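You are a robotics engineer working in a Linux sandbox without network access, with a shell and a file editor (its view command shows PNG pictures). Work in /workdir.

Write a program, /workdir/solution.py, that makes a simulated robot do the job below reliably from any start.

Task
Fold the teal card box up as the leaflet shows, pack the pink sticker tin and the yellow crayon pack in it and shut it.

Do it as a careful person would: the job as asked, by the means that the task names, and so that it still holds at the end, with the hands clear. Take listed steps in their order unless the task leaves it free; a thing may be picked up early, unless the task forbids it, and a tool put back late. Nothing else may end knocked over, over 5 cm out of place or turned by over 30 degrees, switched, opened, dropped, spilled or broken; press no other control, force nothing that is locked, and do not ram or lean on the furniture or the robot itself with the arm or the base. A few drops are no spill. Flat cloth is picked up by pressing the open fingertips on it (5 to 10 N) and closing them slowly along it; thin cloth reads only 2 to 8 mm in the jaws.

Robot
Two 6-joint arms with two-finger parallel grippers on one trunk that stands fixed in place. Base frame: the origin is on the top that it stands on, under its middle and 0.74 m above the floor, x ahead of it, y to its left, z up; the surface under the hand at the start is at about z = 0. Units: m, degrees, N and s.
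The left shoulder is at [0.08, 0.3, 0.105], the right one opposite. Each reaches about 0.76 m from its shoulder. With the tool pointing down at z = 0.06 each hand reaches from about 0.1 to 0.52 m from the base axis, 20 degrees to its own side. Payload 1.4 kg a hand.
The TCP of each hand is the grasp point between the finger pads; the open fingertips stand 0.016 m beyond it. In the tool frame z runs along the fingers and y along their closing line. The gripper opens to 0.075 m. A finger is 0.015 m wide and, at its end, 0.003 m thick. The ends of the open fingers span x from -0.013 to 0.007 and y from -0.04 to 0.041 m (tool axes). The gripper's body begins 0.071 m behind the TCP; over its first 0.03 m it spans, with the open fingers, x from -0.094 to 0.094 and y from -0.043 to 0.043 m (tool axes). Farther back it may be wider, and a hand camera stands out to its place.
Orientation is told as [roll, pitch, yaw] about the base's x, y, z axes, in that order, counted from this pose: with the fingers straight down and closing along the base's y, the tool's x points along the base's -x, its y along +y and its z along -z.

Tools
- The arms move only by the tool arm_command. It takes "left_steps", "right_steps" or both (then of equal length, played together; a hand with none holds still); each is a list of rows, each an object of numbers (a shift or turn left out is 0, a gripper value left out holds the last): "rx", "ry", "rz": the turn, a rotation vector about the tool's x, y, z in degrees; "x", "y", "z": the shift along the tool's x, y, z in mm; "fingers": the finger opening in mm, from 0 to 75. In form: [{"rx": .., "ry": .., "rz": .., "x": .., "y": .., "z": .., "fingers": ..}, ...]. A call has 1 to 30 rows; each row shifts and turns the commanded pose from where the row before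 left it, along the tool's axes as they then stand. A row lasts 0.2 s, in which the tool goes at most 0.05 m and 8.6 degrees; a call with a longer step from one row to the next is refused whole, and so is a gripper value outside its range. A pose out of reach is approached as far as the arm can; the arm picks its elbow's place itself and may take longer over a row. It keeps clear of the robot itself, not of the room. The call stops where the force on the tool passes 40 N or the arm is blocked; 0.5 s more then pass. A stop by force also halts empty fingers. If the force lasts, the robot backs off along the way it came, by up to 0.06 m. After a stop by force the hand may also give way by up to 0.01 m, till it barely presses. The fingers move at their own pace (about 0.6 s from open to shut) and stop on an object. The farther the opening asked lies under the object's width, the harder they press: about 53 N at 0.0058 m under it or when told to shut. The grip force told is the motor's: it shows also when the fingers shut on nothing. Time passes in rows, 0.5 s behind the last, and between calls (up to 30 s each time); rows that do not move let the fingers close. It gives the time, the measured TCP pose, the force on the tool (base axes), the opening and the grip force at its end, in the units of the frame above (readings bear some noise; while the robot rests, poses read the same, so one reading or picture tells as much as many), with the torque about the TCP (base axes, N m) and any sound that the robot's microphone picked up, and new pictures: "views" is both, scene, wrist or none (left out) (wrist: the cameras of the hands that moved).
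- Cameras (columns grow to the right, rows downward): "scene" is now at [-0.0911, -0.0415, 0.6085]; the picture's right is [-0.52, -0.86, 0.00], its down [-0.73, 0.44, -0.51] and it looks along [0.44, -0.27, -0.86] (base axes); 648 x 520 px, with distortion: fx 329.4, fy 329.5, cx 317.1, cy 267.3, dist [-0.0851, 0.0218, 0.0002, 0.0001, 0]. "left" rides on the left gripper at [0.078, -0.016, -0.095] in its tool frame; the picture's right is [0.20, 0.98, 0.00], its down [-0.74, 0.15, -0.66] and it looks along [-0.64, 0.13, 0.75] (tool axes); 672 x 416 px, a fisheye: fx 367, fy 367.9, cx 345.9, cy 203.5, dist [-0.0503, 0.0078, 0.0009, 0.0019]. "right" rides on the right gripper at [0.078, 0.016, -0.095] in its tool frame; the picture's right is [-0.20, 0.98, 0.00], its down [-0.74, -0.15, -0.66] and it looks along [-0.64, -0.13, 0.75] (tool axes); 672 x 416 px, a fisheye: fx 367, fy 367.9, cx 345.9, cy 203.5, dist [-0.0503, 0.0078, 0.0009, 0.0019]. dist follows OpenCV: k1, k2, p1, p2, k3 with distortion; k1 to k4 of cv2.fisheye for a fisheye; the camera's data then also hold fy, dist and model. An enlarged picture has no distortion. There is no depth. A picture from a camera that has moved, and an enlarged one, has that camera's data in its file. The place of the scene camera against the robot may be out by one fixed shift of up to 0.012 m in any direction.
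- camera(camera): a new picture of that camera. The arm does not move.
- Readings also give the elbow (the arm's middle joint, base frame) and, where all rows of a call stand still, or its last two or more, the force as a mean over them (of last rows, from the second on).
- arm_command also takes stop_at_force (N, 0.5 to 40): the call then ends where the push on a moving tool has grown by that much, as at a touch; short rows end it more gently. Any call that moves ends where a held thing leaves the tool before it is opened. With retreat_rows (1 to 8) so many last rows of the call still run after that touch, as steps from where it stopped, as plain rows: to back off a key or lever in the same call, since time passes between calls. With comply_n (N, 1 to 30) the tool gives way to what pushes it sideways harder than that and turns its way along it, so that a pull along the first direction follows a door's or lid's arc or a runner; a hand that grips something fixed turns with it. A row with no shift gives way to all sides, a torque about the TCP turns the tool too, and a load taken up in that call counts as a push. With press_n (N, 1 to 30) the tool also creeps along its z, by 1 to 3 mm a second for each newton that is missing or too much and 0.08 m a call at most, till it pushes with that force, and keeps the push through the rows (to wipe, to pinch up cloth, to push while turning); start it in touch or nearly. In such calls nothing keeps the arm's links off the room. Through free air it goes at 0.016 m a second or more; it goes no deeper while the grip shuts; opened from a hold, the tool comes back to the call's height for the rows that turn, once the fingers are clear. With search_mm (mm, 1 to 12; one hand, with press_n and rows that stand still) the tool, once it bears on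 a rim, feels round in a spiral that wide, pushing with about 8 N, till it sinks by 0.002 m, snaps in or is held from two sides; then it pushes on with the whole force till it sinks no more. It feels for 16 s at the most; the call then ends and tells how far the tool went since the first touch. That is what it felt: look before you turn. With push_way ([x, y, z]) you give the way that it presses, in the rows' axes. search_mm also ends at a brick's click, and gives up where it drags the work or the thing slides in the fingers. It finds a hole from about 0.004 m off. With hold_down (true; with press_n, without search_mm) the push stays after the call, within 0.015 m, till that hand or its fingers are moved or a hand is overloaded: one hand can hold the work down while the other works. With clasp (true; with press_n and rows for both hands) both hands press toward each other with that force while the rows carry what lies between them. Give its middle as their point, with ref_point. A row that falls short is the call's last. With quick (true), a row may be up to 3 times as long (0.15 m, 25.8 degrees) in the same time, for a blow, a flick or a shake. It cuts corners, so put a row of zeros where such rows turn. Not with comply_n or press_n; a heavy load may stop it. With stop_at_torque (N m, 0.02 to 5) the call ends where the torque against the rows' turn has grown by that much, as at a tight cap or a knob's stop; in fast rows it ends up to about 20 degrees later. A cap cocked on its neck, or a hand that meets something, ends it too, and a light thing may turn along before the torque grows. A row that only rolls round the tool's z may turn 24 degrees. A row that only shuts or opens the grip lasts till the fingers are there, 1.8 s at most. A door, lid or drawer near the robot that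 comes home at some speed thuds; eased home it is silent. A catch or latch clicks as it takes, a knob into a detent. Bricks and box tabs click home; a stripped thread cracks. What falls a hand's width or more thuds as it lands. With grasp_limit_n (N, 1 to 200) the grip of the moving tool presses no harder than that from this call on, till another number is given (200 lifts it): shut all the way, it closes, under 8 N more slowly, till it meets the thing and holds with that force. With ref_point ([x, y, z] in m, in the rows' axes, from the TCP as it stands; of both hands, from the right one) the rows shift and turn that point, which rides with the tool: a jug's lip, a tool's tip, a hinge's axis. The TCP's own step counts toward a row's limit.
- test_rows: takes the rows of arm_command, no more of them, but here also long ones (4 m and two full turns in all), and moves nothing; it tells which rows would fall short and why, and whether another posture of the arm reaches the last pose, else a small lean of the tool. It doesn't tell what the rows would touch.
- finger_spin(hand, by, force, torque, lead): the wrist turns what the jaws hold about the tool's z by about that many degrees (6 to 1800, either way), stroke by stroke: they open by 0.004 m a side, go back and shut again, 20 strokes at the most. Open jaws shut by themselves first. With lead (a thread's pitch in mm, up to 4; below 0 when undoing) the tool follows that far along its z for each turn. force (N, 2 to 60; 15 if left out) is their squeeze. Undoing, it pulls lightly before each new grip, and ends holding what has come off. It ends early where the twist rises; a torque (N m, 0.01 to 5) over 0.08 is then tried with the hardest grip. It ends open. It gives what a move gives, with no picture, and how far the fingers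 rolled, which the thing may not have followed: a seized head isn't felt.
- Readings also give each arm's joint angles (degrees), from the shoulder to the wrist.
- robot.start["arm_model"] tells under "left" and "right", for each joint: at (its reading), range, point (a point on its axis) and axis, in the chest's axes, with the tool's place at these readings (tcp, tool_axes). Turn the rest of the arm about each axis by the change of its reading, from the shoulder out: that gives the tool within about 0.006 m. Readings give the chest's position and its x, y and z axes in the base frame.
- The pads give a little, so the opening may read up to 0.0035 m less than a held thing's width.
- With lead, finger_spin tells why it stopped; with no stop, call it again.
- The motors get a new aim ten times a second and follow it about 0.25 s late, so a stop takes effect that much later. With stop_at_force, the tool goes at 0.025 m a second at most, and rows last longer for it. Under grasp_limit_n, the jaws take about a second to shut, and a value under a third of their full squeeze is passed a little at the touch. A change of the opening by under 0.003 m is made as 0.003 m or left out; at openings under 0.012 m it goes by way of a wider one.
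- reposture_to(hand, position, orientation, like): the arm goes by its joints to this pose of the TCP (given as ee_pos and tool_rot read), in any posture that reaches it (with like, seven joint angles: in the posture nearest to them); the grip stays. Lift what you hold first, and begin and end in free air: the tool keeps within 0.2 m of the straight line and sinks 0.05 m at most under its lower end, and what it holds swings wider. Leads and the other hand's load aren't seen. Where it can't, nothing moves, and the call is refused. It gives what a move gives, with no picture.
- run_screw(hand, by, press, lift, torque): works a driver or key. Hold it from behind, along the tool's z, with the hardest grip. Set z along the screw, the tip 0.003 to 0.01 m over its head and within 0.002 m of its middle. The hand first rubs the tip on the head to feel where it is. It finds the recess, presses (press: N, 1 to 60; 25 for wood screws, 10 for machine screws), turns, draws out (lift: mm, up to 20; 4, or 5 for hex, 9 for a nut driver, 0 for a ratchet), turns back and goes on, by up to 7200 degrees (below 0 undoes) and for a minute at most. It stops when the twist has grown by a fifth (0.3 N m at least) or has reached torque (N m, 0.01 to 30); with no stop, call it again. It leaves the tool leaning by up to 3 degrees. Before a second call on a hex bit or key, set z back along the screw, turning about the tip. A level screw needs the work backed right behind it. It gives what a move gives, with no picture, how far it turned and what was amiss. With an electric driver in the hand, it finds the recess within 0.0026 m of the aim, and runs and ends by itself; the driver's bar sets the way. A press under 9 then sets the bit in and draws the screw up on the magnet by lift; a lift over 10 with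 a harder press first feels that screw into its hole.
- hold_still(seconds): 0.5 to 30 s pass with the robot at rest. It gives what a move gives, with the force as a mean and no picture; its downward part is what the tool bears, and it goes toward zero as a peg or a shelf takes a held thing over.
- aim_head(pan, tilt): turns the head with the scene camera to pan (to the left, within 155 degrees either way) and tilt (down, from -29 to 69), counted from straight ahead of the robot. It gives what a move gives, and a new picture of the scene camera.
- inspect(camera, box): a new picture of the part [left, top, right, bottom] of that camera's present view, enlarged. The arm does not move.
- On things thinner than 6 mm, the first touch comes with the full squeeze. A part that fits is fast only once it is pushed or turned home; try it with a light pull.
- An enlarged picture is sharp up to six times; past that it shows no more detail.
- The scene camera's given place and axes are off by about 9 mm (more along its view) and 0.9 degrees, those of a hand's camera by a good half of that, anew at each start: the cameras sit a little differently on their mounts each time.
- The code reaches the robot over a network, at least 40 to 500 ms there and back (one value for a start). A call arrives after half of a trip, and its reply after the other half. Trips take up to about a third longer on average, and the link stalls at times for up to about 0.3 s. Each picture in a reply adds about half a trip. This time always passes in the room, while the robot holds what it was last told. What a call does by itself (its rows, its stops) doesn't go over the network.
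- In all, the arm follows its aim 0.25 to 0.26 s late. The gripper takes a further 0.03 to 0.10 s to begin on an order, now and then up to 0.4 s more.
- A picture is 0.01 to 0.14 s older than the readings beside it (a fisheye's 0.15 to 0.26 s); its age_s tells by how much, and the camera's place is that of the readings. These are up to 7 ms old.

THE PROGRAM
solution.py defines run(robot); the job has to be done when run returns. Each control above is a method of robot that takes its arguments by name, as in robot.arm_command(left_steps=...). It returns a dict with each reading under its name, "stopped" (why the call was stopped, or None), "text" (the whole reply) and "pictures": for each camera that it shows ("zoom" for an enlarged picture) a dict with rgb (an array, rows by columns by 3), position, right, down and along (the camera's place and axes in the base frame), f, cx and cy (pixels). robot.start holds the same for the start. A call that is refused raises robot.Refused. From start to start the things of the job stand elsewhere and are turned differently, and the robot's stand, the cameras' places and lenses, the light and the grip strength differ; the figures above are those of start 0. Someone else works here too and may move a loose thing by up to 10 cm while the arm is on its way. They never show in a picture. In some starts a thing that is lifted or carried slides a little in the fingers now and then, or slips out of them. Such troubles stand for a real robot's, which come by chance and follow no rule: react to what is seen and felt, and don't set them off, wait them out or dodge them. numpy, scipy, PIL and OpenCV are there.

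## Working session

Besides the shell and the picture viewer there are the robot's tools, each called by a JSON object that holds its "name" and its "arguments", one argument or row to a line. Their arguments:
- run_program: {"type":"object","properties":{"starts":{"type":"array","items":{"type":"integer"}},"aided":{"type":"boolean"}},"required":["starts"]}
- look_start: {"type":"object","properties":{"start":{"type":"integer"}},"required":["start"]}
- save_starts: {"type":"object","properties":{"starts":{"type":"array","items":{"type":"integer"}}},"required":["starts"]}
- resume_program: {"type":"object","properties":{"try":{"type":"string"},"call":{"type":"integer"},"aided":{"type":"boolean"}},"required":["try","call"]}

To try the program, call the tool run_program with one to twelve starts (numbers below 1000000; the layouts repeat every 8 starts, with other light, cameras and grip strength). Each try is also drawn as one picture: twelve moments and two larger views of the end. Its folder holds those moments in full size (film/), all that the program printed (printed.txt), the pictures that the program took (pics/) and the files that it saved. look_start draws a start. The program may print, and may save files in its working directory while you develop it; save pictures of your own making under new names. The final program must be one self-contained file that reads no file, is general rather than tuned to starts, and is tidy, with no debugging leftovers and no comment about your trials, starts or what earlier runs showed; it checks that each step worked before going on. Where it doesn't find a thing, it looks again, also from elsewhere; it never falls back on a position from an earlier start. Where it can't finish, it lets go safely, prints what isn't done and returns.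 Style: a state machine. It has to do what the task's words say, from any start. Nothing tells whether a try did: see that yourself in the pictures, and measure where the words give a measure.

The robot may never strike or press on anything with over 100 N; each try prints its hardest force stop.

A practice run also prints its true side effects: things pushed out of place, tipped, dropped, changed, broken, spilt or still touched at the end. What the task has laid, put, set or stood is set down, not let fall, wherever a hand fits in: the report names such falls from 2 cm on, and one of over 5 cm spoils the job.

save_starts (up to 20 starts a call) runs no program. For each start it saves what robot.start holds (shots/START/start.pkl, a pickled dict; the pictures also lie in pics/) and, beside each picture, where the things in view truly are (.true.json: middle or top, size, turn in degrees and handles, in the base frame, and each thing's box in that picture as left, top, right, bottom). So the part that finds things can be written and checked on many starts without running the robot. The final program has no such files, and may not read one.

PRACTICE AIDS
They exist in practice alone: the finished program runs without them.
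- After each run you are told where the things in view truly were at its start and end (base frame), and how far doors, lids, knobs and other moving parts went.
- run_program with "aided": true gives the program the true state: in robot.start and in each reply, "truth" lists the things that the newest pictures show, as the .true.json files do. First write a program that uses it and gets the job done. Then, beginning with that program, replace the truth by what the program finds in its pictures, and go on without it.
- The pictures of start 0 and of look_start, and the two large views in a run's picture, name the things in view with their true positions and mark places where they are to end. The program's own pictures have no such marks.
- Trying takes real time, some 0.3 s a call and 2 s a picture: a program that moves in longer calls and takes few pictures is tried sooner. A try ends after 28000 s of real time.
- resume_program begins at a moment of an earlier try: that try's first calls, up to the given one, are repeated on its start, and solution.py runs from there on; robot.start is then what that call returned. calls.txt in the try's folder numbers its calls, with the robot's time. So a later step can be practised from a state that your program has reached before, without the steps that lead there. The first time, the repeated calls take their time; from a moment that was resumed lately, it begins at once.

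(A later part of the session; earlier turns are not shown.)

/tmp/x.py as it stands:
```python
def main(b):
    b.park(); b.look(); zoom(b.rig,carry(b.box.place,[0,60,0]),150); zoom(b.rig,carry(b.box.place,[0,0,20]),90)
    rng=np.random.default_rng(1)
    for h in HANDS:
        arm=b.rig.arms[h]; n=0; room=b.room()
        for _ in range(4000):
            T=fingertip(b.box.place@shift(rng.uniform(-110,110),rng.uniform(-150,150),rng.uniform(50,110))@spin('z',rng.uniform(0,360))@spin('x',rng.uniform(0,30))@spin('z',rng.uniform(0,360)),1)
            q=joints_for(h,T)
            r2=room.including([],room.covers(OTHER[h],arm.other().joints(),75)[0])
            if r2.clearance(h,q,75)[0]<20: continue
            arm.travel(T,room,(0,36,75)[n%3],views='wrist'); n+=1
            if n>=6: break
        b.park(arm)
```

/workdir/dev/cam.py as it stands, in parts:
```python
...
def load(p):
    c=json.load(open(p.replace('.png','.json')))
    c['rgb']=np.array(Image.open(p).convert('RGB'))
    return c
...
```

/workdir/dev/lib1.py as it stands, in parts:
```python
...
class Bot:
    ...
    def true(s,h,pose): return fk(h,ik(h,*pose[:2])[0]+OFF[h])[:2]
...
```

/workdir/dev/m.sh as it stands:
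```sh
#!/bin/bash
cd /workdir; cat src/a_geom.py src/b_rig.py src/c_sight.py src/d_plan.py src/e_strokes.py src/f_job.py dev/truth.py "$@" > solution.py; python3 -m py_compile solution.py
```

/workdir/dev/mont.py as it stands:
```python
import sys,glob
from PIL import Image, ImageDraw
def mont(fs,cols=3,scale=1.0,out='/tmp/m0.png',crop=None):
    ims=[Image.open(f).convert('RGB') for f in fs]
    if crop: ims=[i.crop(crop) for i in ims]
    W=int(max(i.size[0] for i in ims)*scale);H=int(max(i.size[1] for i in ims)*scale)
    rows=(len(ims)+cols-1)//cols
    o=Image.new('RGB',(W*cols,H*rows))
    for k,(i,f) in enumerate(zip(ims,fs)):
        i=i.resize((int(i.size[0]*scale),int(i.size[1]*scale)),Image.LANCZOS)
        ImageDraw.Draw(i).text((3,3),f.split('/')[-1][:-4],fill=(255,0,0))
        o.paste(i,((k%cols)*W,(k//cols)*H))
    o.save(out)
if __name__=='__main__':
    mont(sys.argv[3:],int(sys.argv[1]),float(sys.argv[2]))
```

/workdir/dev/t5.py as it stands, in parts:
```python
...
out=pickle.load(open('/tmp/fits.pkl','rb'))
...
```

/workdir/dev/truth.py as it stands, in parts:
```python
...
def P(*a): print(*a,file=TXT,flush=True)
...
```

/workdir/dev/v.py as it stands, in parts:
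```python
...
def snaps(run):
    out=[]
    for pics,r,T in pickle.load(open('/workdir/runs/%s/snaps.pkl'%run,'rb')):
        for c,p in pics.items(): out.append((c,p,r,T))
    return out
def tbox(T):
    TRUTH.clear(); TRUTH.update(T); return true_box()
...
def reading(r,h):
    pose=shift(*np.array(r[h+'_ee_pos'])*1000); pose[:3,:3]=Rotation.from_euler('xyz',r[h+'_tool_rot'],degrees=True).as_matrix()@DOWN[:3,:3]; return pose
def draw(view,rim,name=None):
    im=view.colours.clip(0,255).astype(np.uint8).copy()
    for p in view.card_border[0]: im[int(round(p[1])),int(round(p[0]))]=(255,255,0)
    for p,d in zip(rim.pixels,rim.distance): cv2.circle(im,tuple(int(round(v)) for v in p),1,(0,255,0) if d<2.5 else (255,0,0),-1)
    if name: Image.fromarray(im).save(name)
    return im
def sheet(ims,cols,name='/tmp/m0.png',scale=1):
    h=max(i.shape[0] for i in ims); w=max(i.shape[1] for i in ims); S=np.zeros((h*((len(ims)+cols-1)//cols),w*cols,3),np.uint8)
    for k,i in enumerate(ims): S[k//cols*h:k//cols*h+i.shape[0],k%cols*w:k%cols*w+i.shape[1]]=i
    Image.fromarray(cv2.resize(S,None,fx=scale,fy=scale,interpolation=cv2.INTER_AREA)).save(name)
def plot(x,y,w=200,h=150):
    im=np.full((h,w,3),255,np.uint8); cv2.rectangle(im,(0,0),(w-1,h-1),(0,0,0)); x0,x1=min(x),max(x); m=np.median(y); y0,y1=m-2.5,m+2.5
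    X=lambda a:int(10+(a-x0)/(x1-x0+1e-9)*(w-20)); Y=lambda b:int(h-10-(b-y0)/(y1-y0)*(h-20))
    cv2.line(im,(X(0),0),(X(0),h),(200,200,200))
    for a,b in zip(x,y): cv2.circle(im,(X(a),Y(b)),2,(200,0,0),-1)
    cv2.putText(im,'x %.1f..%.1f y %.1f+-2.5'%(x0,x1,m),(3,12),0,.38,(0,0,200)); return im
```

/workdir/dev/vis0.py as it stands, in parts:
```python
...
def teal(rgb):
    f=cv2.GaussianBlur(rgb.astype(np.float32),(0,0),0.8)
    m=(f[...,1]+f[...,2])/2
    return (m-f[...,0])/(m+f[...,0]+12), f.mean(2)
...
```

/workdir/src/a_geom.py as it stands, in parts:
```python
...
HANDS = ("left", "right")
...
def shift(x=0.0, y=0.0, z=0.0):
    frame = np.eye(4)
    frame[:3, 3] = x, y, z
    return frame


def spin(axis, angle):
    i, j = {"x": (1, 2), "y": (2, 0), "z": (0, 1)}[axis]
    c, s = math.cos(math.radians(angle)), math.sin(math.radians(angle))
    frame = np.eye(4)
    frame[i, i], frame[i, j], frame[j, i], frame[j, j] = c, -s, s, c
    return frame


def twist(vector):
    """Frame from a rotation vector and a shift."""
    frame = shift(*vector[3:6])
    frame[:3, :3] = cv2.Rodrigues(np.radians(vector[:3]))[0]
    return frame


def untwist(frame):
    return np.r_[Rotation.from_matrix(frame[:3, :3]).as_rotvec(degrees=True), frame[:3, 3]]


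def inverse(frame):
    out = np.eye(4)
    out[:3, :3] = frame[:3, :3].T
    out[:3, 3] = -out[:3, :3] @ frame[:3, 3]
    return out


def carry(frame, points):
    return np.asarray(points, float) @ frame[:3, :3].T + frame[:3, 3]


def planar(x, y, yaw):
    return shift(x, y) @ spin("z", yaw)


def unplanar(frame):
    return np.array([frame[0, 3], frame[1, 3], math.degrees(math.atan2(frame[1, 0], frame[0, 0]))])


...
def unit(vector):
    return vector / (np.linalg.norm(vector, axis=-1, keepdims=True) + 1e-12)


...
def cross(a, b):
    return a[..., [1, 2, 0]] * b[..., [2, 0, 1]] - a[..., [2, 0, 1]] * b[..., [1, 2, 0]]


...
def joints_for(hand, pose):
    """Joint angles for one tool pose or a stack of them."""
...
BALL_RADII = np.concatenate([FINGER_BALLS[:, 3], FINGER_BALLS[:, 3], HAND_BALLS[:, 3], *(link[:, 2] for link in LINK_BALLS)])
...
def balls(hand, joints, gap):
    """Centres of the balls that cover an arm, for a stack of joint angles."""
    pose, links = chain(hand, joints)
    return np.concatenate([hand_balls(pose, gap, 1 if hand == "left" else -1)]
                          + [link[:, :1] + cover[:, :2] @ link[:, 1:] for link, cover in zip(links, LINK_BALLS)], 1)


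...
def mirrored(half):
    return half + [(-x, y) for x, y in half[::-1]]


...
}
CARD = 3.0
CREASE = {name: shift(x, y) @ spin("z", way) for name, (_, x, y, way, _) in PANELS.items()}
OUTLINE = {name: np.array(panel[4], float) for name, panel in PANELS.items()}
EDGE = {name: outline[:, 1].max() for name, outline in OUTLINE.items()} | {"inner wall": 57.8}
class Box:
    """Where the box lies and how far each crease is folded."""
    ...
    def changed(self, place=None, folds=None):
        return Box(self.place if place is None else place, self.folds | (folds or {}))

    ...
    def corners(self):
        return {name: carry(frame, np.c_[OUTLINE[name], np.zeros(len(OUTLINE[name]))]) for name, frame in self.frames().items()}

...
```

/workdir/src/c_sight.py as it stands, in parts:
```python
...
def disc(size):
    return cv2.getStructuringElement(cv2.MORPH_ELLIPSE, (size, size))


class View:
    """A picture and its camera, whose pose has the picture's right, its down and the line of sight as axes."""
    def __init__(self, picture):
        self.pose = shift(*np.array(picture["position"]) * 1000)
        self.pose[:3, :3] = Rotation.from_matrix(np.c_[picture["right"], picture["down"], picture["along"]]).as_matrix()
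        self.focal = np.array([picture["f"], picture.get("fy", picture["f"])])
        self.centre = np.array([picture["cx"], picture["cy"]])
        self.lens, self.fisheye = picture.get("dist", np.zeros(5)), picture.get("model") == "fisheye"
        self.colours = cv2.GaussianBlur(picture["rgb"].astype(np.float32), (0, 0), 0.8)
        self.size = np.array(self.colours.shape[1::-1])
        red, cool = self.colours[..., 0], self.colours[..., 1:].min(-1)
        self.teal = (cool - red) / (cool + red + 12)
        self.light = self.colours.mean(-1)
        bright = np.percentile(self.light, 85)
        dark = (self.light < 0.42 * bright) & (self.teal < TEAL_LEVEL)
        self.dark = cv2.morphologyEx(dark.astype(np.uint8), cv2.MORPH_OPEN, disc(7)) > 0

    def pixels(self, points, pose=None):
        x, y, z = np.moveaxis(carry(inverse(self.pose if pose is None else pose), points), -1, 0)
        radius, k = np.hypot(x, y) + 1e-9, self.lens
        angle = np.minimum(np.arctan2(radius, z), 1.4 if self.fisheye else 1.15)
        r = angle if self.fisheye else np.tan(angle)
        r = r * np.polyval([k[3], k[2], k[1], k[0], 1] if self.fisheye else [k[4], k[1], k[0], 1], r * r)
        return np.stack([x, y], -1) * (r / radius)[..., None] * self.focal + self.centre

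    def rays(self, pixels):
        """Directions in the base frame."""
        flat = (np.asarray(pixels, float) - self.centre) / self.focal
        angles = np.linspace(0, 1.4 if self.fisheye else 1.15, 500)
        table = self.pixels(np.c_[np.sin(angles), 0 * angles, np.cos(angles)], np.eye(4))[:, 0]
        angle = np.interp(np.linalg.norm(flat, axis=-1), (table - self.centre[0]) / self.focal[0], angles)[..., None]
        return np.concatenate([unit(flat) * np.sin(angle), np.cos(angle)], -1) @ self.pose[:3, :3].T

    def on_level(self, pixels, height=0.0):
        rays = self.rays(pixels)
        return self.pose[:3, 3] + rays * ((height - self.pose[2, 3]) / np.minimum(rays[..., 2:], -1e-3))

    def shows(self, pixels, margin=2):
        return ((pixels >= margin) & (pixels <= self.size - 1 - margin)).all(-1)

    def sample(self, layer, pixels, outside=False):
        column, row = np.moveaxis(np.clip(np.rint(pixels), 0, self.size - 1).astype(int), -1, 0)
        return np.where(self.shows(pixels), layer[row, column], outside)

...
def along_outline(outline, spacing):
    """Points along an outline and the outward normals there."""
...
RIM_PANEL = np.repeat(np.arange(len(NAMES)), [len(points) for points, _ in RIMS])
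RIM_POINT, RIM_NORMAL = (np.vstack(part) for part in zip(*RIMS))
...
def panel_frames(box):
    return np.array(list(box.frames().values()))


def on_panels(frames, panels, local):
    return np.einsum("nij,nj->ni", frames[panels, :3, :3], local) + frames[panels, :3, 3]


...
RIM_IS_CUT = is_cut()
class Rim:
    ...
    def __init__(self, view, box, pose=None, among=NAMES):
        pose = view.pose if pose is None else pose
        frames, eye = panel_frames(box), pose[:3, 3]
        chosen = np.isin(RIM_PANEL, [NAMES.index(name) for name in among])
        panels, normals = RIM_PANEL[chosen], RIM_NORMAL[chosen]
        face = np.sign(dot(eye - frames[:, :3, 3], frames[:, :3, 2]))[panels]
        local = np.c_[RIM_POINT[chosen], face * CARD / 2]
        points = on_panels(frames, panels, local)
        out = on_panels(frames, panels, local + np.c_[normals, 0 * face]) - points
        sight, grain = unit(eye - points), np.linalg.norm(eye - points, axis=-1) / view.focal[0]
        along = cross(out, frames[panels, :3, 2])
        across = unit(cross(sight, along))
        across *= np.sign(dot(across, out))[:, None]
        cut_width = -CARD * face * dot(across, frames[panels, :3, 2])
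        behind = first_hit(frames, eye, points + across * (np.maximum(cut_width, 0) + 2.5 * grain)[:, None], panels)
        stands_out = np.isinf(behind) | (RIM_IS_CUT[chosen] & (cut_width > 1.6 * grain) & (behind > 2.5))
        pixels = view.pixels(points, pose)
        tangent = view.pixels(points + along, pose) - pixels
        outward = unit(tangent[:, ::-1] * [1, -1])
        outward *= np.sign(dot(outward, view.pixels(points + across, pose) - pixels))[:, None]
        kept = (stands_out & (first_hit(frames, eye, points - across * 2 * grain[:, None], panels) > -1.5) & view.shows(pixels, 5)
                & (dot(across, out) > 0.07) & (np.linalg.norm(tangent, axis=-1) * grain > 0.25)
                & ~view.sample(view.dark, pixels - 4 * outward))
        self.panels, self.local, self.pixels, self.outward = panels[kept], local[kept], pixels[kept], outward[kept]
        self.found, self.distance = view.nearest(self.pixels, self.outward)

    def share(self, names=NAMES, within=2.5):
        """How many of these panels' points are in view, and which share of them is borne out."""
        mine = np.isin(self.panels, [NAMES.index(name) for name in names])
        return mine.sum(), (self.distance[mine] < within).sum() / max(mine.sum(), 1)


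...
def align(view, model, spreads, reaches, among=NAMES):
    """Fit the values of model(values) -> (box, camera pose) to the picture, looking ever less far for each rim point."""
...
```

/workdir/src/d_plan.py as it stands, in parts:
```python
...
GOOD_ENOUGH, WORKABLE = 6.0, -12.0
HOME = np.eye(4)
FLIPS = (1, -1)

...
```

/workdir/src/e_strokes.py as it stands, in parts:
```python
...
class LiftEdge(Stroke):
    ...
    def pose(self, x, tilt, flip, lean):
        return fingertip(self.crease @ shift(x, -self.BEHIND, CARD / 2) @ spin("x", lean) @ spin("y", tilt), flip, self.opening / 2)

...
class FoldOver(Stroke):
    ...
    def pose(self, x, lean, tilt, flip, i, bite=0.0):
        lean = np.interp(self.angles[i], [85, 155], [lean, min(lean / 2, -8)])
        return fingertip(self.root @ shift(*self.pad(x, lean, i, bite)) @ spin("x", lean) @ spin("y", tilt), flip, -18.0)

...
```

View /tmp/m0.png

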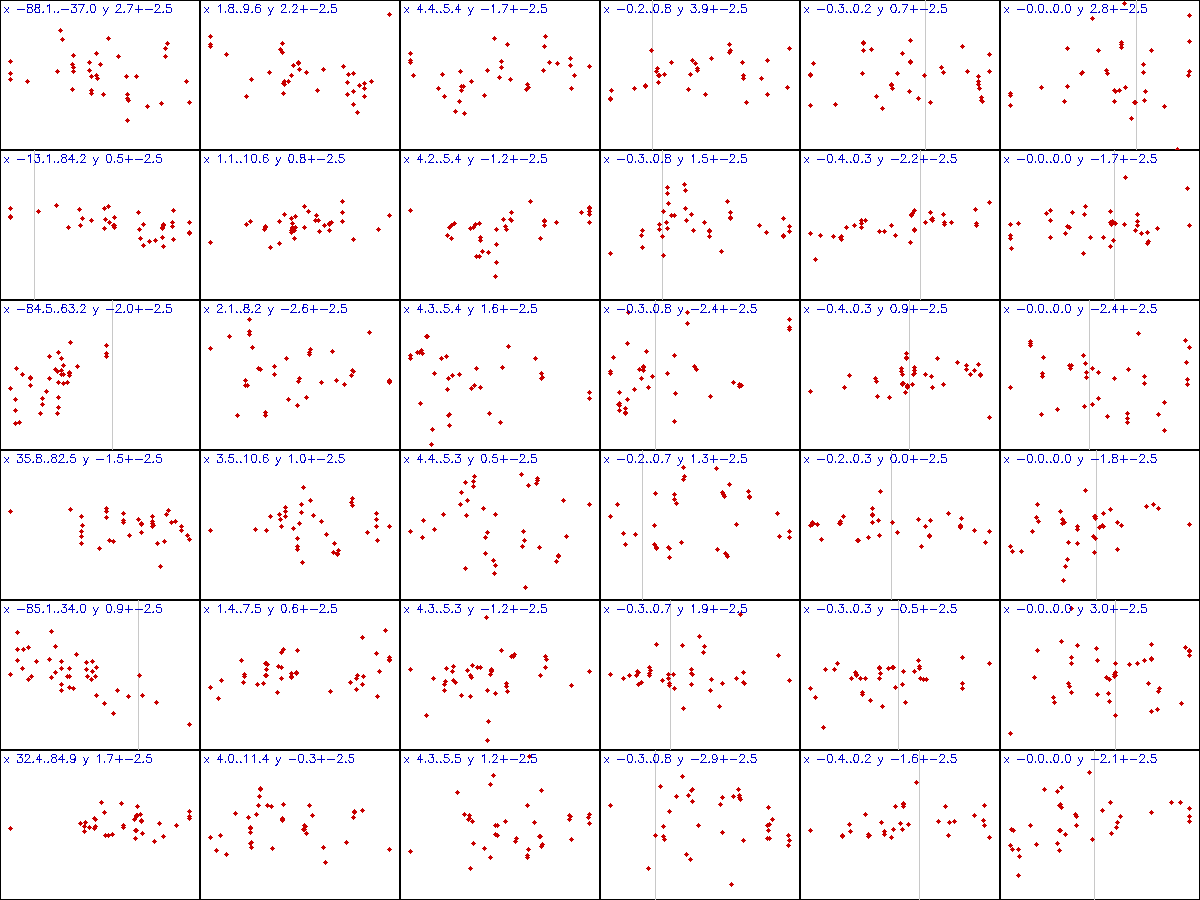

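```bash
cd /workdir/dev && cat > t6.py <<'E'
from t5 import *
ims=[]
for (run,h),L in out.items():
    q=joints_for(h,np.array([l[0] for l in L])); M=L[0][1]; cam=np.array([l[4] for l in L])
    d=joints_for(h,cam@inverse(M))-q; E=[untwist(inverse(l[0])@l[4]@inverse(M)) for l in L]
    if run=='048_start6':
      for i in range(2,len(L)):
        if np.abs(q[i]-q[i-2]).max()<2.5: print(h,i,'tool err',E[i-2][3:],E[i-1][3:],E[i][3:],'dq',q[i]-q[i-1],'dd',d[i]-d[i-1])
    ok=np.array([l[3]>.75 for l in L])
    for i in range(6): ims.append(plot(q[ok,i],d[ok,i]))
sheet(ims,6)
E
python3 t6.py
```

```text
left 5 tool err [34.38 -9.7  -7.13] [28.21 -9.36 -5.22] [ 27.48 -10.05  -4.95] dq [-0.02 -0.38  0.4  -0.35  0.02 -0.14] dd [-0.12 -0.22  0.39 -0.26 -0.03  0.04]
left 11 tool err [15.14  6.27 -1.53] [12.7   9.05 -1.87] [11.83  8.44 -2.11] dq [ 0.12  0.33 -0.25  0.19  0.05  0.26] dd [-0.07  0.3  -0.41  0.23 -0.03 -0.03]
left 17 tool err [-16.13   7.31  -3.22] [-10.61   4.86  -2.19] [-10.33   4.36  -1.98] dq [ 0.11  0.24 -0.21  0.28 -0.13  0.12] dd [-0.12  0.07 -0.07 -0.06  0.14 -0.13]
left 23 tool err [33.46  9.36 -3.09] [31.53  7.24 -1.5 ] [28.87  6.66 -0.59] dq [-0.12  0.22 -0.25  0.29  0.1  -0.28] dd [-0.24  0.68 -0.91  0.47 -0.04  0.02]
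left 29 tool err [ 21.15   0.4  -11.46] [23.41  1.5  -7.42] [23.35 -0.73 -6.95] dq [-0.37 -0.32  0.39 -0.09  0.2  -0.39] dd [-0.5  -0.34  0.28  0.04  0.12 -0.24]
left 36 tool err [24.23 -0.68 -5.64] [27.49  0.27 -5.15] [24.47  0.37 -5.44] dq [-0.13  0.17 -0.03 -0.16 -0.12 -0.21] dd [-0.59  0.36 -0.24 -0.02 -0.06 -0.32]
right 6 tool err [-0.48  0.16  5.22] [-0.04  0.71  5.33] [ 1.13 -0.99  6.05] dq [ 0.06 -0.35  0.27 -0.01 -0.03  0.27] dd [ 0.3  -0.2   0.32 -0.21  0.05  0.04]
right 12 tool err [ 1.08 -3.7   6.88] [ 3.05 -4.31  6.99] [-0.21 -3.18  6.61] dq [-0.16 -0.12  0.28 -0.28  0.24 -0.29] dd [-0.41 -0.29  0.17 -0.03  0.04 -0.12]
right 19 tool err [ 8.93 -3.1   3.12] [ 8.89 -3.86  2.93] [ 9.64 -5.85  3.05] dq [-0.27  0.1  -0.19  0.1   0.28 -0.32] dd [-0.36 -0.01  0.04 -0.05  0.04 -0.09]
right 25 tool err [7.41 0.51 0.51] [ 5.59 -1.79 -0.11] [ 3.39 -2.76  0.28] dq [-0.13  0.09 -0.07  0.25 -0.01 -0.32] dd [-0.35  0.39 -0.5   0.24  0.04 -0.07]
right 31 tool err [ 3.99 -4.58  0.74] [ 4.25 -3.08  0.65] [ 3.37 -4.82  1.19] dq [-0.16 -0.17  0.43 -0.3   0.14 -0.26] dd [-0.46 -0.12  0.06 -0.04  0.11 -0.28]
right 38 tool err [ 9.   -1.32 -0.71] [ 7.46 -1.71 -0.94] [ 6.46 -1.53 -1.71] dq [-0.11  0.3  -0.18 -0.05  0.   -0.23] dd [ 0.02  0.55 -0.74  0.61 -0.26  0.37]
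```

View /tmp/m0.png

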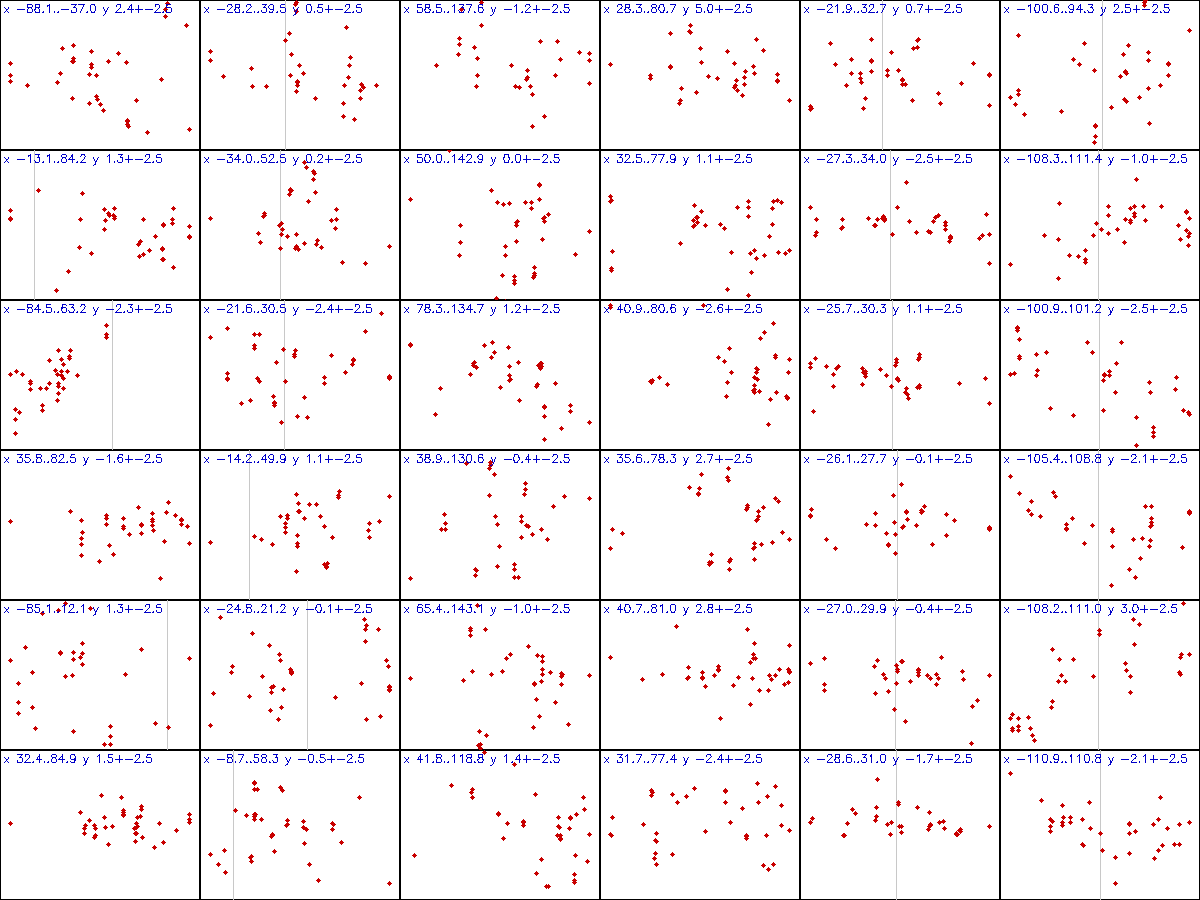

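```bash
cd /workdir/dev && cat > t.py <<'E'
from v import *
ims=[]
for run in '048_start6','048_start2','048_start3':
  S=snaps(run); box=tbox(S[0][3]); T=S[0][3]
  z=[s for s in S if s[0]=='zoom'][0]; v=View(z[1]); best=None
  x,C,rim=align(v,lambda x:(box,v.pose@twist(x)),[2,2,2,15,15,15],(60,45,30,20,14,10,7,5,4,3)); print(x,rim.share())
  s=View([s for s in S if s[0]=='scene'][0][1]); s.pose=s.pose@twist(x)
  t=T['card box leaflet']; print(t); L=planar(t['centre'][0]*1000,t['centre'][1]*1000,t['yaw'])@shift(0,-96,0)@spin('x',-22)
  U,W=np.meshgrid(np.arange(-240,240,.75),np.arange(320,-20,-.75))
  px=s.pixels(carry(L,np.stack([U,0*U,W],-1))).astype(np.float32)
  ims.append(cv2.remap(s.colours,px[...,0],px[...,1],cv2.INTER_LINEAR).clip(0,255).astype(np.uint8))
ims.append(s.colours.astype(np.uint8))
sheet(ims,2)
E
python3 t.py
```

```text
[ -1.5  -0.3   0.7  -8.8 -26.2   4.1] (np.int64(389), np.float64(0.9305912596401028))
{'name': 'card box leaflet', 'centre': [0.515, -0.027, 0.133], 'size': [0.42, 0.193, 0.265], 'yaw': -98.0, 'tilt': 0, 'foot_top_z': [0.0, 0.265]}
[ -1.5  -0.1   0.7  14.1 -22.6  11.8] (np.int64(352), np.float64(0.9659090909090909))
{'name': 'card box leaflet', 'centre': [0.459, 0.308, 0.133], 'size': [0.42, 0.193, 0.265], 'yaw': -76.0, 'tilt': 0, 'foot_top_z': [0.0, 0.265]}
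[ -1.2  -1.5  -0.8   7.5 -15.5 -12. ] (np.int64(369), np.float64(0.8536585365853658))
{'name': 'card box leaflet', 'centre': [0.52, 0.224, 0.133], 'size': [0.42, 0.193, 0.265], 'yaw': -87.0, 'tilt': 0, 'foot_top_z': [0.0, 0.265]}
```

View /tmp/m0.png

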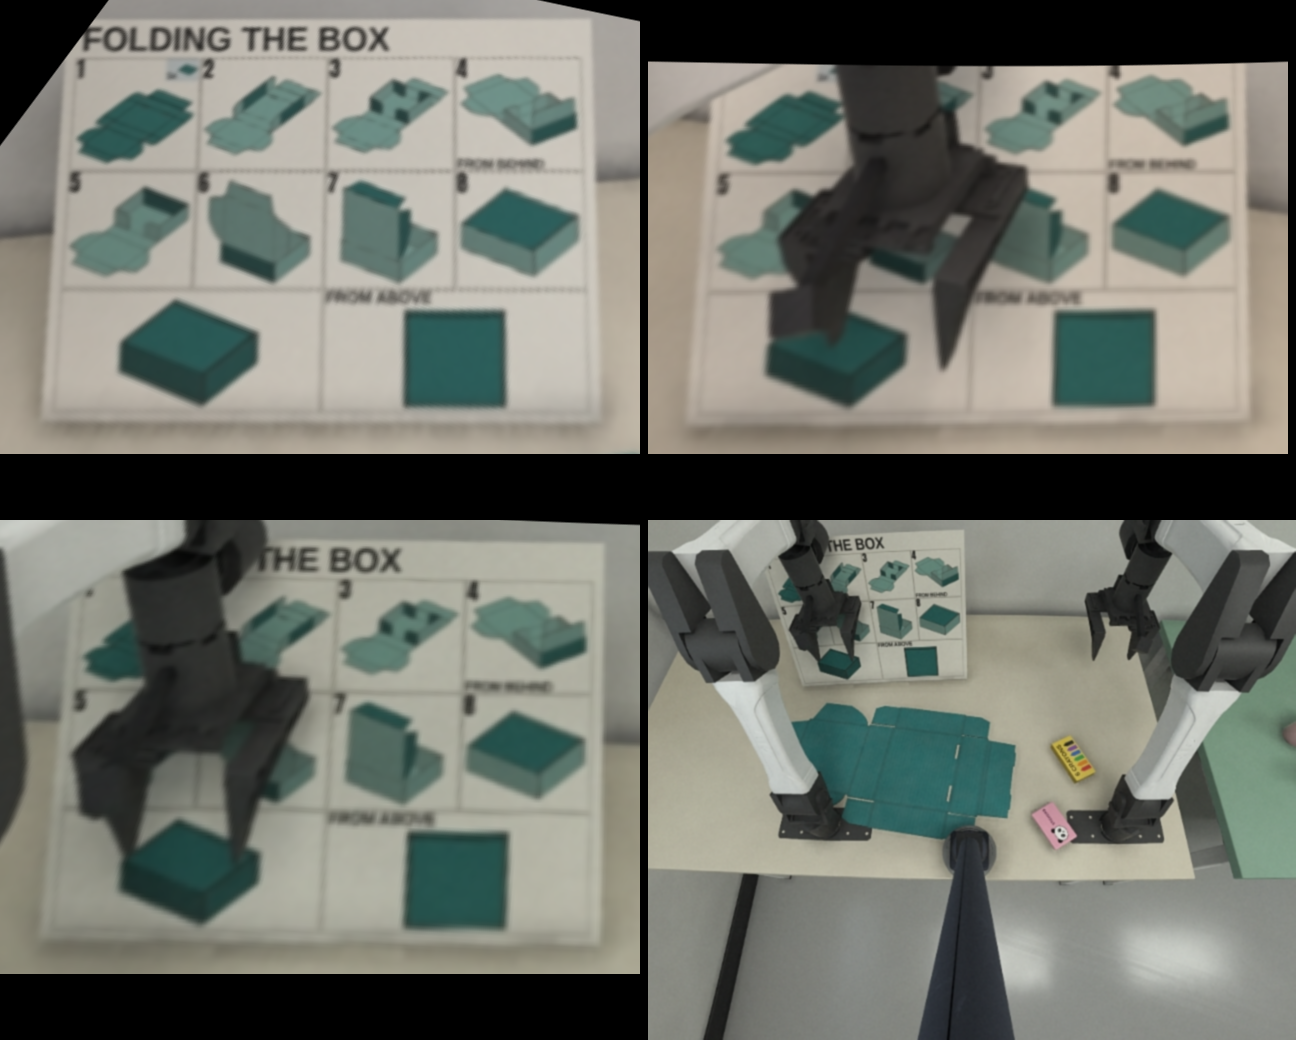

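```bash
cd /workdir && python3 dev/mont.py 4 0.55 shots/{0,1,2,3,4,5,6,7}/pics/000_scene.png; python3 - <<'E'
import pickle
for i in range(8):
    s=pickle.load(open(f'/workdir/shots/{i}/start.pkl','rb')); print(i,s['left_ee_pos'],s['right_ee_pos'],s['left_tool_rot'],s['head pan, tilt'],s['pictures']['scene']['position'],s['pictures']['scene']['f'])
E
```

```text
0 [0.399, 0.2977, 0.122] [0.1586, -0.5398, 0.1308] [-0.2, -0.2, 0.1] [-31.1, 59.0] [-0.0911 -0.0415  0.6085] 329.4
1 [0.3977, 0.298, 0.1316] [0.3974, -0.2983, 0.1311] [-0.2, 0.0, 0.1] [-2.0, 66.5] [-0.0914 -0.0024  0.5987] 315.8
2 [0.3052, 0.2978, 0.1463] [0.3994, -0.2978, 0.1303] [-0.2, 0.4, 0.1] [16.9, 68.8] [-0.0979  0.0189  0.5961] 333.7
3 [0.3991, 0.2978, 0.1228] [0.3976, -0.2983, 0.1312] [-0.2, -0.3, 0.1] [-0.3, 68.4] [-9.440e-02 -3.000e-04  5.965e-01] 304.9
4 [0.306, 0.2978, 0.144] [0.3982, -0.2979, 0.1309] [-0.2, 0.3, 0.1] [5.0, 64.5] [-0.0883  0.0063  0.6011] 272.3
5 [0.3987, 0.298, 0.1333] [0.1585, -0.5399, 0.1308] [-0.1, -0.1, 0.2] [-38.3, 62.2] [-0.1006 -0.0468  0.6041] 339.6
6 [0.3996, 0.2978, 0.1127] [0.0861, -0.6386, 0.1311] [-0.1, -0.3, 0.1] [-29.6, 65.2] [-0.0984 -0.035   0.6003] 354.0
7 [0.3003, 0.242, 0.1809] [0.1579, -0.5389, 0.1309] [-7.8, -27.7, 1.8] [-37.1, 47.9] [-0.0838 -0.0577  0.6257] 282.6
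```

View /tmp/m0.png

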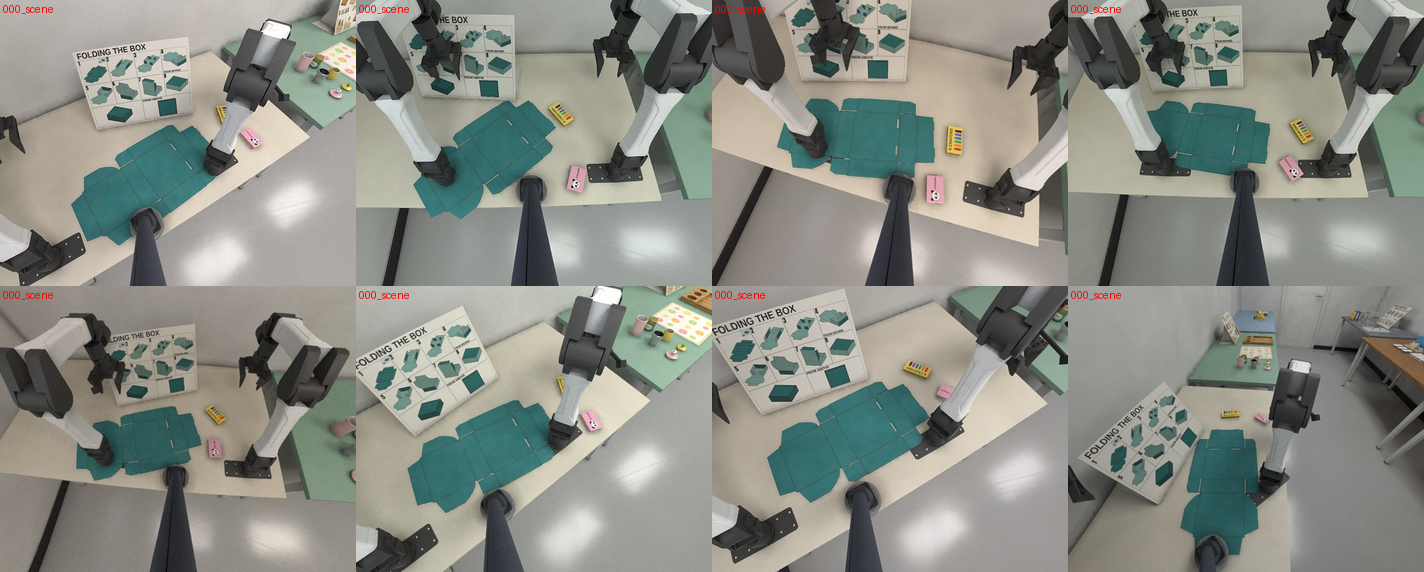

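```bash
cd /workdir/dev && sed -i "s/spin('x',-22)/spin('x',-27)/; s/for run in .*/for run in '048_start6',:/" t.py && cat >> t.py <<'E'
im=ims[0].astype(float); cool=im[...,1:].min(-1); t=(cool-im[...,0])/(cool+im[...,0]+12)
n,lab,st,cen=cv2.connectedComponentsWithStats(cv2.morphologyEx((t>.04).astype(np.uint8),cv2.MORPH_OPEN,disc(7)))
for a,c in zip(st[1:],cen[1:]): print(np.array([-240+c[0]*.75,320-c[1]*.75]),a[2:4]*.75)
sheet([ims[0],np.dstack([(t*600+100).clip(0,255)]*3).astype(np.uint8)],2)
E
python3 t.py
```

```text
[ -1.5  -0.3   0.7  -8.8 -26.2   4.1] (np.int64(389), np.float64(0.9305912596401028))
{'name': 'card box leaflet', 'centre': [0.515, -0.027, 0.133], 'size': [0.42, 0.193, 0.265], 'yaw': -98.0, 'tilt': 0, 'foot_top_z': [0.0, 0.265]}
[-106.2  265.2] [13.5  8.2]
[153.1 235.9] [85.5 50.2]
[-49.3 229.6] [81. 54.]
[ 49.6 230.4] [81.8 52.5]
[-145.7  222.3] [84.8 54. ]
[ 46.  142.1] [69.8 72. ]
[-51.6 140.1] [73.5 69.8]
[-145.6  141.6] [83.2 61.5]
[150.7 143.2] [86.2 60.8]
[-99.8  54.3] [102.   72.8]
[100.9  49.3] [75.  70.5]
```

View /tmp/m0.png

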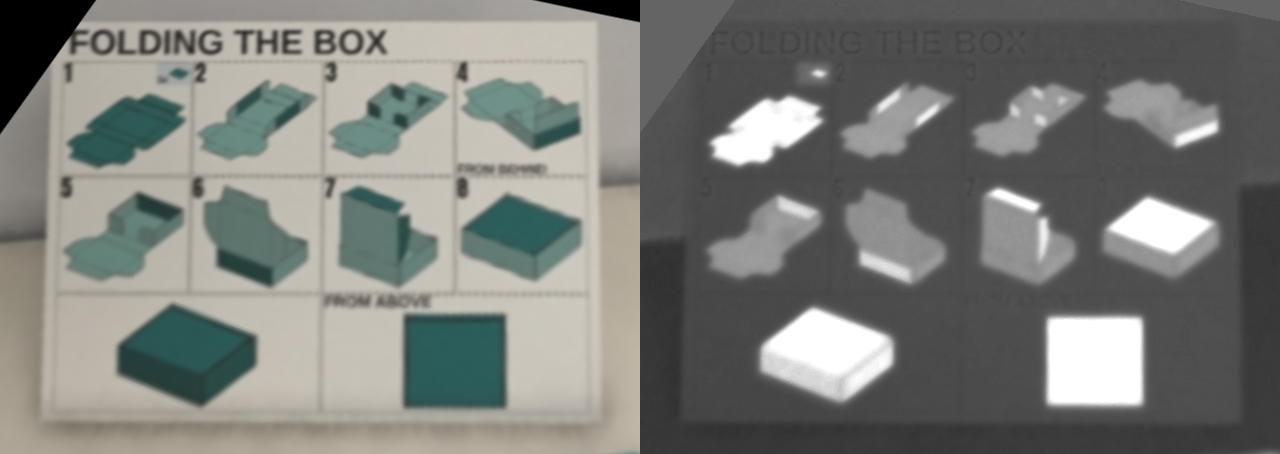

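```bash
cd /workdir && python3 - <<'E'
s=open('src/c_sight.py').read()
s=s.replace('''        self.dark = cv2.morphologyEx(dark.astype(np.uint8), cv2.MORPH_OPEN, disc(7)) > 0
''','''        self.dark = cv2.morphologyEx(dark.astype(np.uint8), cv2.MORPH_OPEN, disc(7)) > 0
        self.blind = self.dark.copy()

    def hide(self, centres, radii):
        """Disregard what lies behind these balls."""
        mask = self.blind.astype(np.uint8)
        for centre, radius in zip(centres, radii):
            way = centre - self.pose[:3, 3]
            if unit(way) @ self.pose[:3, 2] > 0.2 and np.linalg.norm(way) > 1.3 * radius:
                aside = unit(cross(way, self.pose[:3, 0]))
                turns = np.linspace(0, 2 * np.pi, 12)[:, None]
                ring = centre + radius * (aside * np.cos(turns) + cross(unit(way), aside) * np.sin(turns))
                cv2.fillPoly(mask, [self.pixels(ring).astype(np.int32)], 1)
        self.blind = mask > 0

    def covered(self, points):
        """The mask of these points' hull."""
        hull = cv2.convexHull(self.pixels(points).astype(np.int32))
        return cv2.fillPoly(np.zeros(self.blind.shape, np.uint8), [hull], 1) > 0

    def evidence(self, mask, unknown=False):
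        """1 where the mask holds, -1 where it doesn't, 0 where that can't be seen."""
        return cv2.GaussianBlur(np.where(mask, 1, np.where(self.blind, 0, -1)).astype(np.float32) * ~np.asarray(unknown), (0, 0), 1.5)
''')
s=s.replace("& ~view.sample(view.dark, pixels - 4 * outward))","& ~view.sample(view.blind, pixels - 4 * outward))")
s+='''

# ---------------------------------------------------------------- finding things

def best_place(sights, points, weights, middle, reach, step):
    """The place (x, y, yaw) within reach of middle at which the weighted points agree best with the (view, evidence)
    pairs, and that agreement, from -1 to 1."""
    middle, reach, step = (np.array(values, float) for values in (middle, reach, step))
    for _ in range(4):
        xs, ys, yaws = (m + s * np.arange(-(r // s), r // s + 1) for m, r, s in zip(middle, reach, step))
        grid = np.array([(x, y, 0) for x in xs for y in ys])
        scores = np.array([sum(view.sample(layer, view.pixels(carry(spin("z", yaw), points) + grid[:, None])) @ weights
                               for view, layer in sights) for yaw in yaws])
        turn, spot = np.unravel_index(scores.argmax(), scores.shape)
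        middle, reach, step = np.r_[grid[spot, :2], yaws[turn]], np.minimum(reach, 1.3 * step), step / 2.5
    return planar(*middle), scores.max() / np.abs(weights).sum() / len(sights)


def place_box(view, box, reach, step=(12, 12, 5)):
    """The box at the place near its own where most of its card falls on teal."""
    inset = on_panels(panel_frames(box.changed(HOME)), RIM_PANEL, np.c_[RIM_POINT - 4 * RIM_NORMAL, 0 * RIM_PANEL])[RIM_IS_CUT][::4]
    sight = view, view.evidence(cv2.morphologyEx((view.teal > 0.2).astype(np.uint8), cv2.MORPH_CLOSE, disc(5)) > 0)
    return box.changed(best_place([sight], inset, np.ones(len(inset)), unplanar(box.place), reach, step)[0])


SHEET = shift(0, -96, 0) @ spin("x", -26)
SHEET_CORNERS = carry(SHEET, [(u, 0, w) for u in (-215, 215) for w in (0, 300)])
DRAWINGS = [(u, w) for u in (-147, -50, 48, 151) for w in (142, 230)] + [(u + aside, 52) for u in (-100, 101) for aside in (-22, 22)]
MARGINS = ([(u, w) for u in (-200, -98, 0, 100, 202) for w in (120, 185, 280)] + [(u, 52) for u in (-185, -25, 0, 35, 170)]
           + [(u, w) for u in (-147, -50, 48, 151) for w in (98, 187)])


def find_leaflet(views, box):
    """The leaflet's place, by its drawings, or None."""
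    sights = [(view, view.evidence(view.teal > table_tint(view, box) + 0.13, view.covered(np.vstack(list(box.corners().values())))))
              for view in views]
    spots = [(u, 0, w + up) for u, w in DRAWINGS for up in (-12, 12)] + [(u, 0, w) for u, w in MARGINS]
    weights = np.repeat([1.0, -0.7], [2 * len(DRAWINGS), len(MARGINS)])
    place, score = best_place(sights, carry(SHEET, spots), weights, (480, 0, -90), (200, 450, 60), (18, 18, 6))
    P("leaflet", round(score, 2))
    return place if score > 0.3 else None


def table_tint(view, box):
    """The teal score of the table top beside the box."""
    pixels = view.pixels(carry(box.place, [(u, v, 0) for u in (-165, 165) for v in range(-200, 340, 10)]))
    tints = view.sample(view.teal, pixels)[~view.sample(view.blind, pixels, True)]
    return np.percentile(tints, 35) if len(tints) else -0.08


def find_wall(views, box, leaflet):
    """A frame on the wall behind the leaflet, with x pointing into it."""
    sights = []
    for view in views:
        table = np.abs(cv2.GaussianBlur(view.teal, (0, 0), 1.5) - table_tint(view, box)) < 0.028
        sights.append((view, view.evidence(table, view.blind | view.covered(carry(leaflet, SHEET_CORNERS)) | (view.teal > 0.1))))
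    spots = np.array([(x, y, 0) for x in (-45, -15, 15, 45) for y in range(-600, 601, 15)], float)
    back = leaflet @ shift(0, 96) @ spin("z", 90)
    x, y, yaw = unplanar(back)
    return best_place(sights, spots, -np.sign(spots[:, 0]), (x + 60, y, yaw), (100, 0, 30), (12, 1, 3))[0]


ITEMS = {"pink sticker tin": np.array([85.0, 54.0, 17.0]), "yellow crayon pack": np.array([100.0, 50.0, 16.0])}


def item_mask(view, name):
    red, green, blue = np.moveaxis(view.colours, -1, 0)
    if name.startswith("pink"):
        own = (np.minimum(red - green - 0.1 * red, blue - green + 0.02 * red) > 0.04 * red + 3)
    else:
        own = (np.minimum(red, green) - blue > 0.42 * red + 6) & (red > 0.95 * green) & (green > 0.62 * red)
    return cv2.morphologyEx(own.astype(np.uint8), cv2.MORPH_OPEN, disc(2)) > 0


def find_item(view, name, middle, reach, floor=0.0):
    """The item's place, by its colour and size, and how well they agree."""
    half = ITEMS[name] / 2
    rim, outward = along_outline(np.array(mirrored([(half[0], -half[1]), half[:2]])), 8)
    points = np.vstack([np.c_[rim - 3.5 * outward, np.full(len(rim), floor + 2 * half[2])],
                        np.c_[rim + 12 * outward, np.full(len(rim), floor + half[2])]])
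    weights = np.repeat([1.0, -0.6], len(rim))
    return best_place([(view, view.evidence(item_mask(view, name)))], points, weights, (*middle, 0), (reach, reach, 90), (8, 8, 10))
'''
open('src/c_sight.py','w').write(s)
s=open('src/d_plan.py').read().replace('HOME = np.eye(4)\n',''); open('src/d_plan.py','w').write(s)
s=open('src/a_geom.py').read().replace('CARD = 3.0\n','CARD = 3.0\nHOME = np.eye(4)\n'); open('src/a_geom.py','w').write(s)
E
dev/m.sh /tmp/x.py; cd dev; cat > t.py <<'E'
from v import *
import json
solution.P=lambda *a:print(*a,end=' ')
ims=[]
for i in range(16):
    s=pickle.load(open(f'/workdir/shots/{i}/start.pkl','rb')); T={t['name']:t for t in json.load(open(f'/workdir/shots/{i}/pics/000_scene.true.json'))['things']}
    v=View(s['pictures']['scene']); t0=time.time()
    for h in HANDS: v.hide(balls(h,joints_for(h,reading(s,h))[None],75)[0],BALL_RADII+6)
    box=place_box(v,Box(planar(220,0,0)),(140,300,180),(20,20,8)); given=v.pose
    x,C,rim=align(v,lambda x:(box,given@twist(x)),[1.5,1.5,1.5,15,15,15],(12,10,7,5,4,3)); v.pose=given@twist(x)
    tr=lambda n:np.r_[np.array(T[n]['centre'][:2])*1000,T[n]['yaw']] if n in T else np.full(3,np.nan)
    print(i,'box',unplanar(box.place)-tr('teal card box'),'%d %.2f'%rim.share(),end=' ')
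    L=find_leaflet([v],box); print(unplanar(L)-tr('card box leaflet'),end=' ')
    W=find_wall([v],box,L); print('wall %.0f %.0f'%(W[:3,0]@W[:3,3],unplanar(W)[2]),end=' ')
    im=draw(v,rim)
    for n in ITEMS:
        pl,sc=find_item(v,n,(250,-350),330); print('%.2f'%sc,unplanar(pl)-tr(n),end=' '); im[item_mask(v,n)]=(0,0,255)
    print('%.1fs'%(time.time()-t0))
    cv2.polylines(im,[v.pixels(carry(W,[(0,y,0) for y in range(-600,600,30)])).astype(np.int32)],False,(255,0,0),2)
    cv2.polylines(im,[v.pixels(carry(L,SHEET_CORNERS[[0,1,3,2]])).astype(np.int32)],True,(255,0,0),2)
    ims.append(im)
sheet(ims,4,scale=.55)
E
python3 t.py
```

```text
0 box [ -80.8  141.9 -157.8] 291 0.16 leaflet 0.77 [nan nan nan] wall 722 -11 0.31 [33.7 29.2  5.4] 0.21 [-144.3  167.9  -63. ] 2.6s
1 box [ -45.6  164.2 -199. ] 330 0.19 leaflet 0.75 [-22.5 -46.   -4.6] wall 646 -3 0.40 [-23.9  -3.   -3.6] 0.28 [-28.2 -16.7  -9.4] 2.6s
2 box [ -33.   150.2 -181.3] 329 0.42 leaflet 0.63 [-0.5 10.5 -1.4] wall 679 -5 0.42 [-19.    6.9   0.6] 0.22 [-177.  -105.3 -101.9] 2.5s
3 box [  8.1 138.4 181.6] 255 0.53 leaflet 0.69 [-14.2 -23.6  -6.7] wall 642 -5 0.31 [  0.8 -12.7   3.8] 0.25 [-13.3   4.    5.7] 2.5s
4 box [ -36.9  171.1 -184.7] 329 0.41 leaflet 0.76 [-26.3   9.4  -2.7] wall 632 -3 0.23 [-92.9 -56.7 -94.1] 0.23 [-263.7  -53.3 -125.8] 2.4s
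5 box [-46.6  90.1  47. ] 247 0.14 leaflet 0.82 [-35.5   3.7   9.6] wall 615 7 0.52 [ 26.6 -23.8   3.2] 0.21 [-160.   158.9  -59.2] 2.2s
6 box [ -40.7  130.  -176.2] 367 0.49 leaflet 0.99 [-27.8  -7.8   2.8] wall 638 0 0.30 [ -8.5 -22.2 -93.7] 0.19 [-292.6   76.1 -116. ] 2.3s
7 box [-107.1   79.  -177.3] 328 0.43 leaflet 0.97 [10.4 11.3  1.6] wall 473 45 0.33 [  4.5 -12.7  14. ] 0.19 [-449.4  154.1 -142.5] 2.2s
8 box [-64.8 147.8  26.4] 246 0.10 leaflet 0.82 [nan nan nan] wall 633 -2 0.21 [ 5.7 82.3 51.2] 0.19 [-187.   204.   -56.7] 2.1s
9 box [5.2 4.  1.5] 331 0.98 leaflet 0.67 [ 3.6  6.8 -0.7] wall 688 2 0.39 [ 3.5 -3.   1.4] 0.50 [9.3 3.2 1.9] 2.2s
10 box [ 81.1 183.  145.3] 243 0.10 leaflet 0.55 [-17.3 -36.8   4.4] wall 676 2 0.68 [ 14.  -21.7   0.6] 0.24 [-143.6 -140.5  -97.3] 2.2s
11 box [ -4.9 159.1 183.2] 247 0.51 leaflet 0.66 [-28.8  -2.4  -5.8] wall 625 -4 0.29 [-0.9  3.9  5.6] 0.26 [-16.  27.   3.] 2.3s
12 box [-13.1   1.2   0. ] 330 0.94 leaflet 0.9 [-11.4   0.9   0.4] wall 662 1 0.85 [-14.2  -2.5   0.4] 0.23 [-267.9  -93.3 -131.4] 2.4s
13 box [ -2.7 115.8 182.7] 347 0.46 leaflet 0.99 [-16.9 -22.    0.4] wall 654 -1 0.60 [-16.3 -21.7   1.2] 0.19 [-176.3  166.3   -9.8] 2.4s
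14 box [ -92.7  177.5 -160.1] 266 0.16 leaflet 0.92 [-21.   -1.1  -2.2] wall 648 -1 0.27 [-15.   42.4 -80.2] 0.16 [-255.8  120.9  -83.3] 2.4s
15 box [ -65.6  -12.2 -219.4] 231 0.08 leaflet 0.47 [-8.1 -9.8  2.5] wall 342 56 0.31 [-18.    1.2 -10.8] 0.19 [-442.   156.3 -139.4] 2.4s
```

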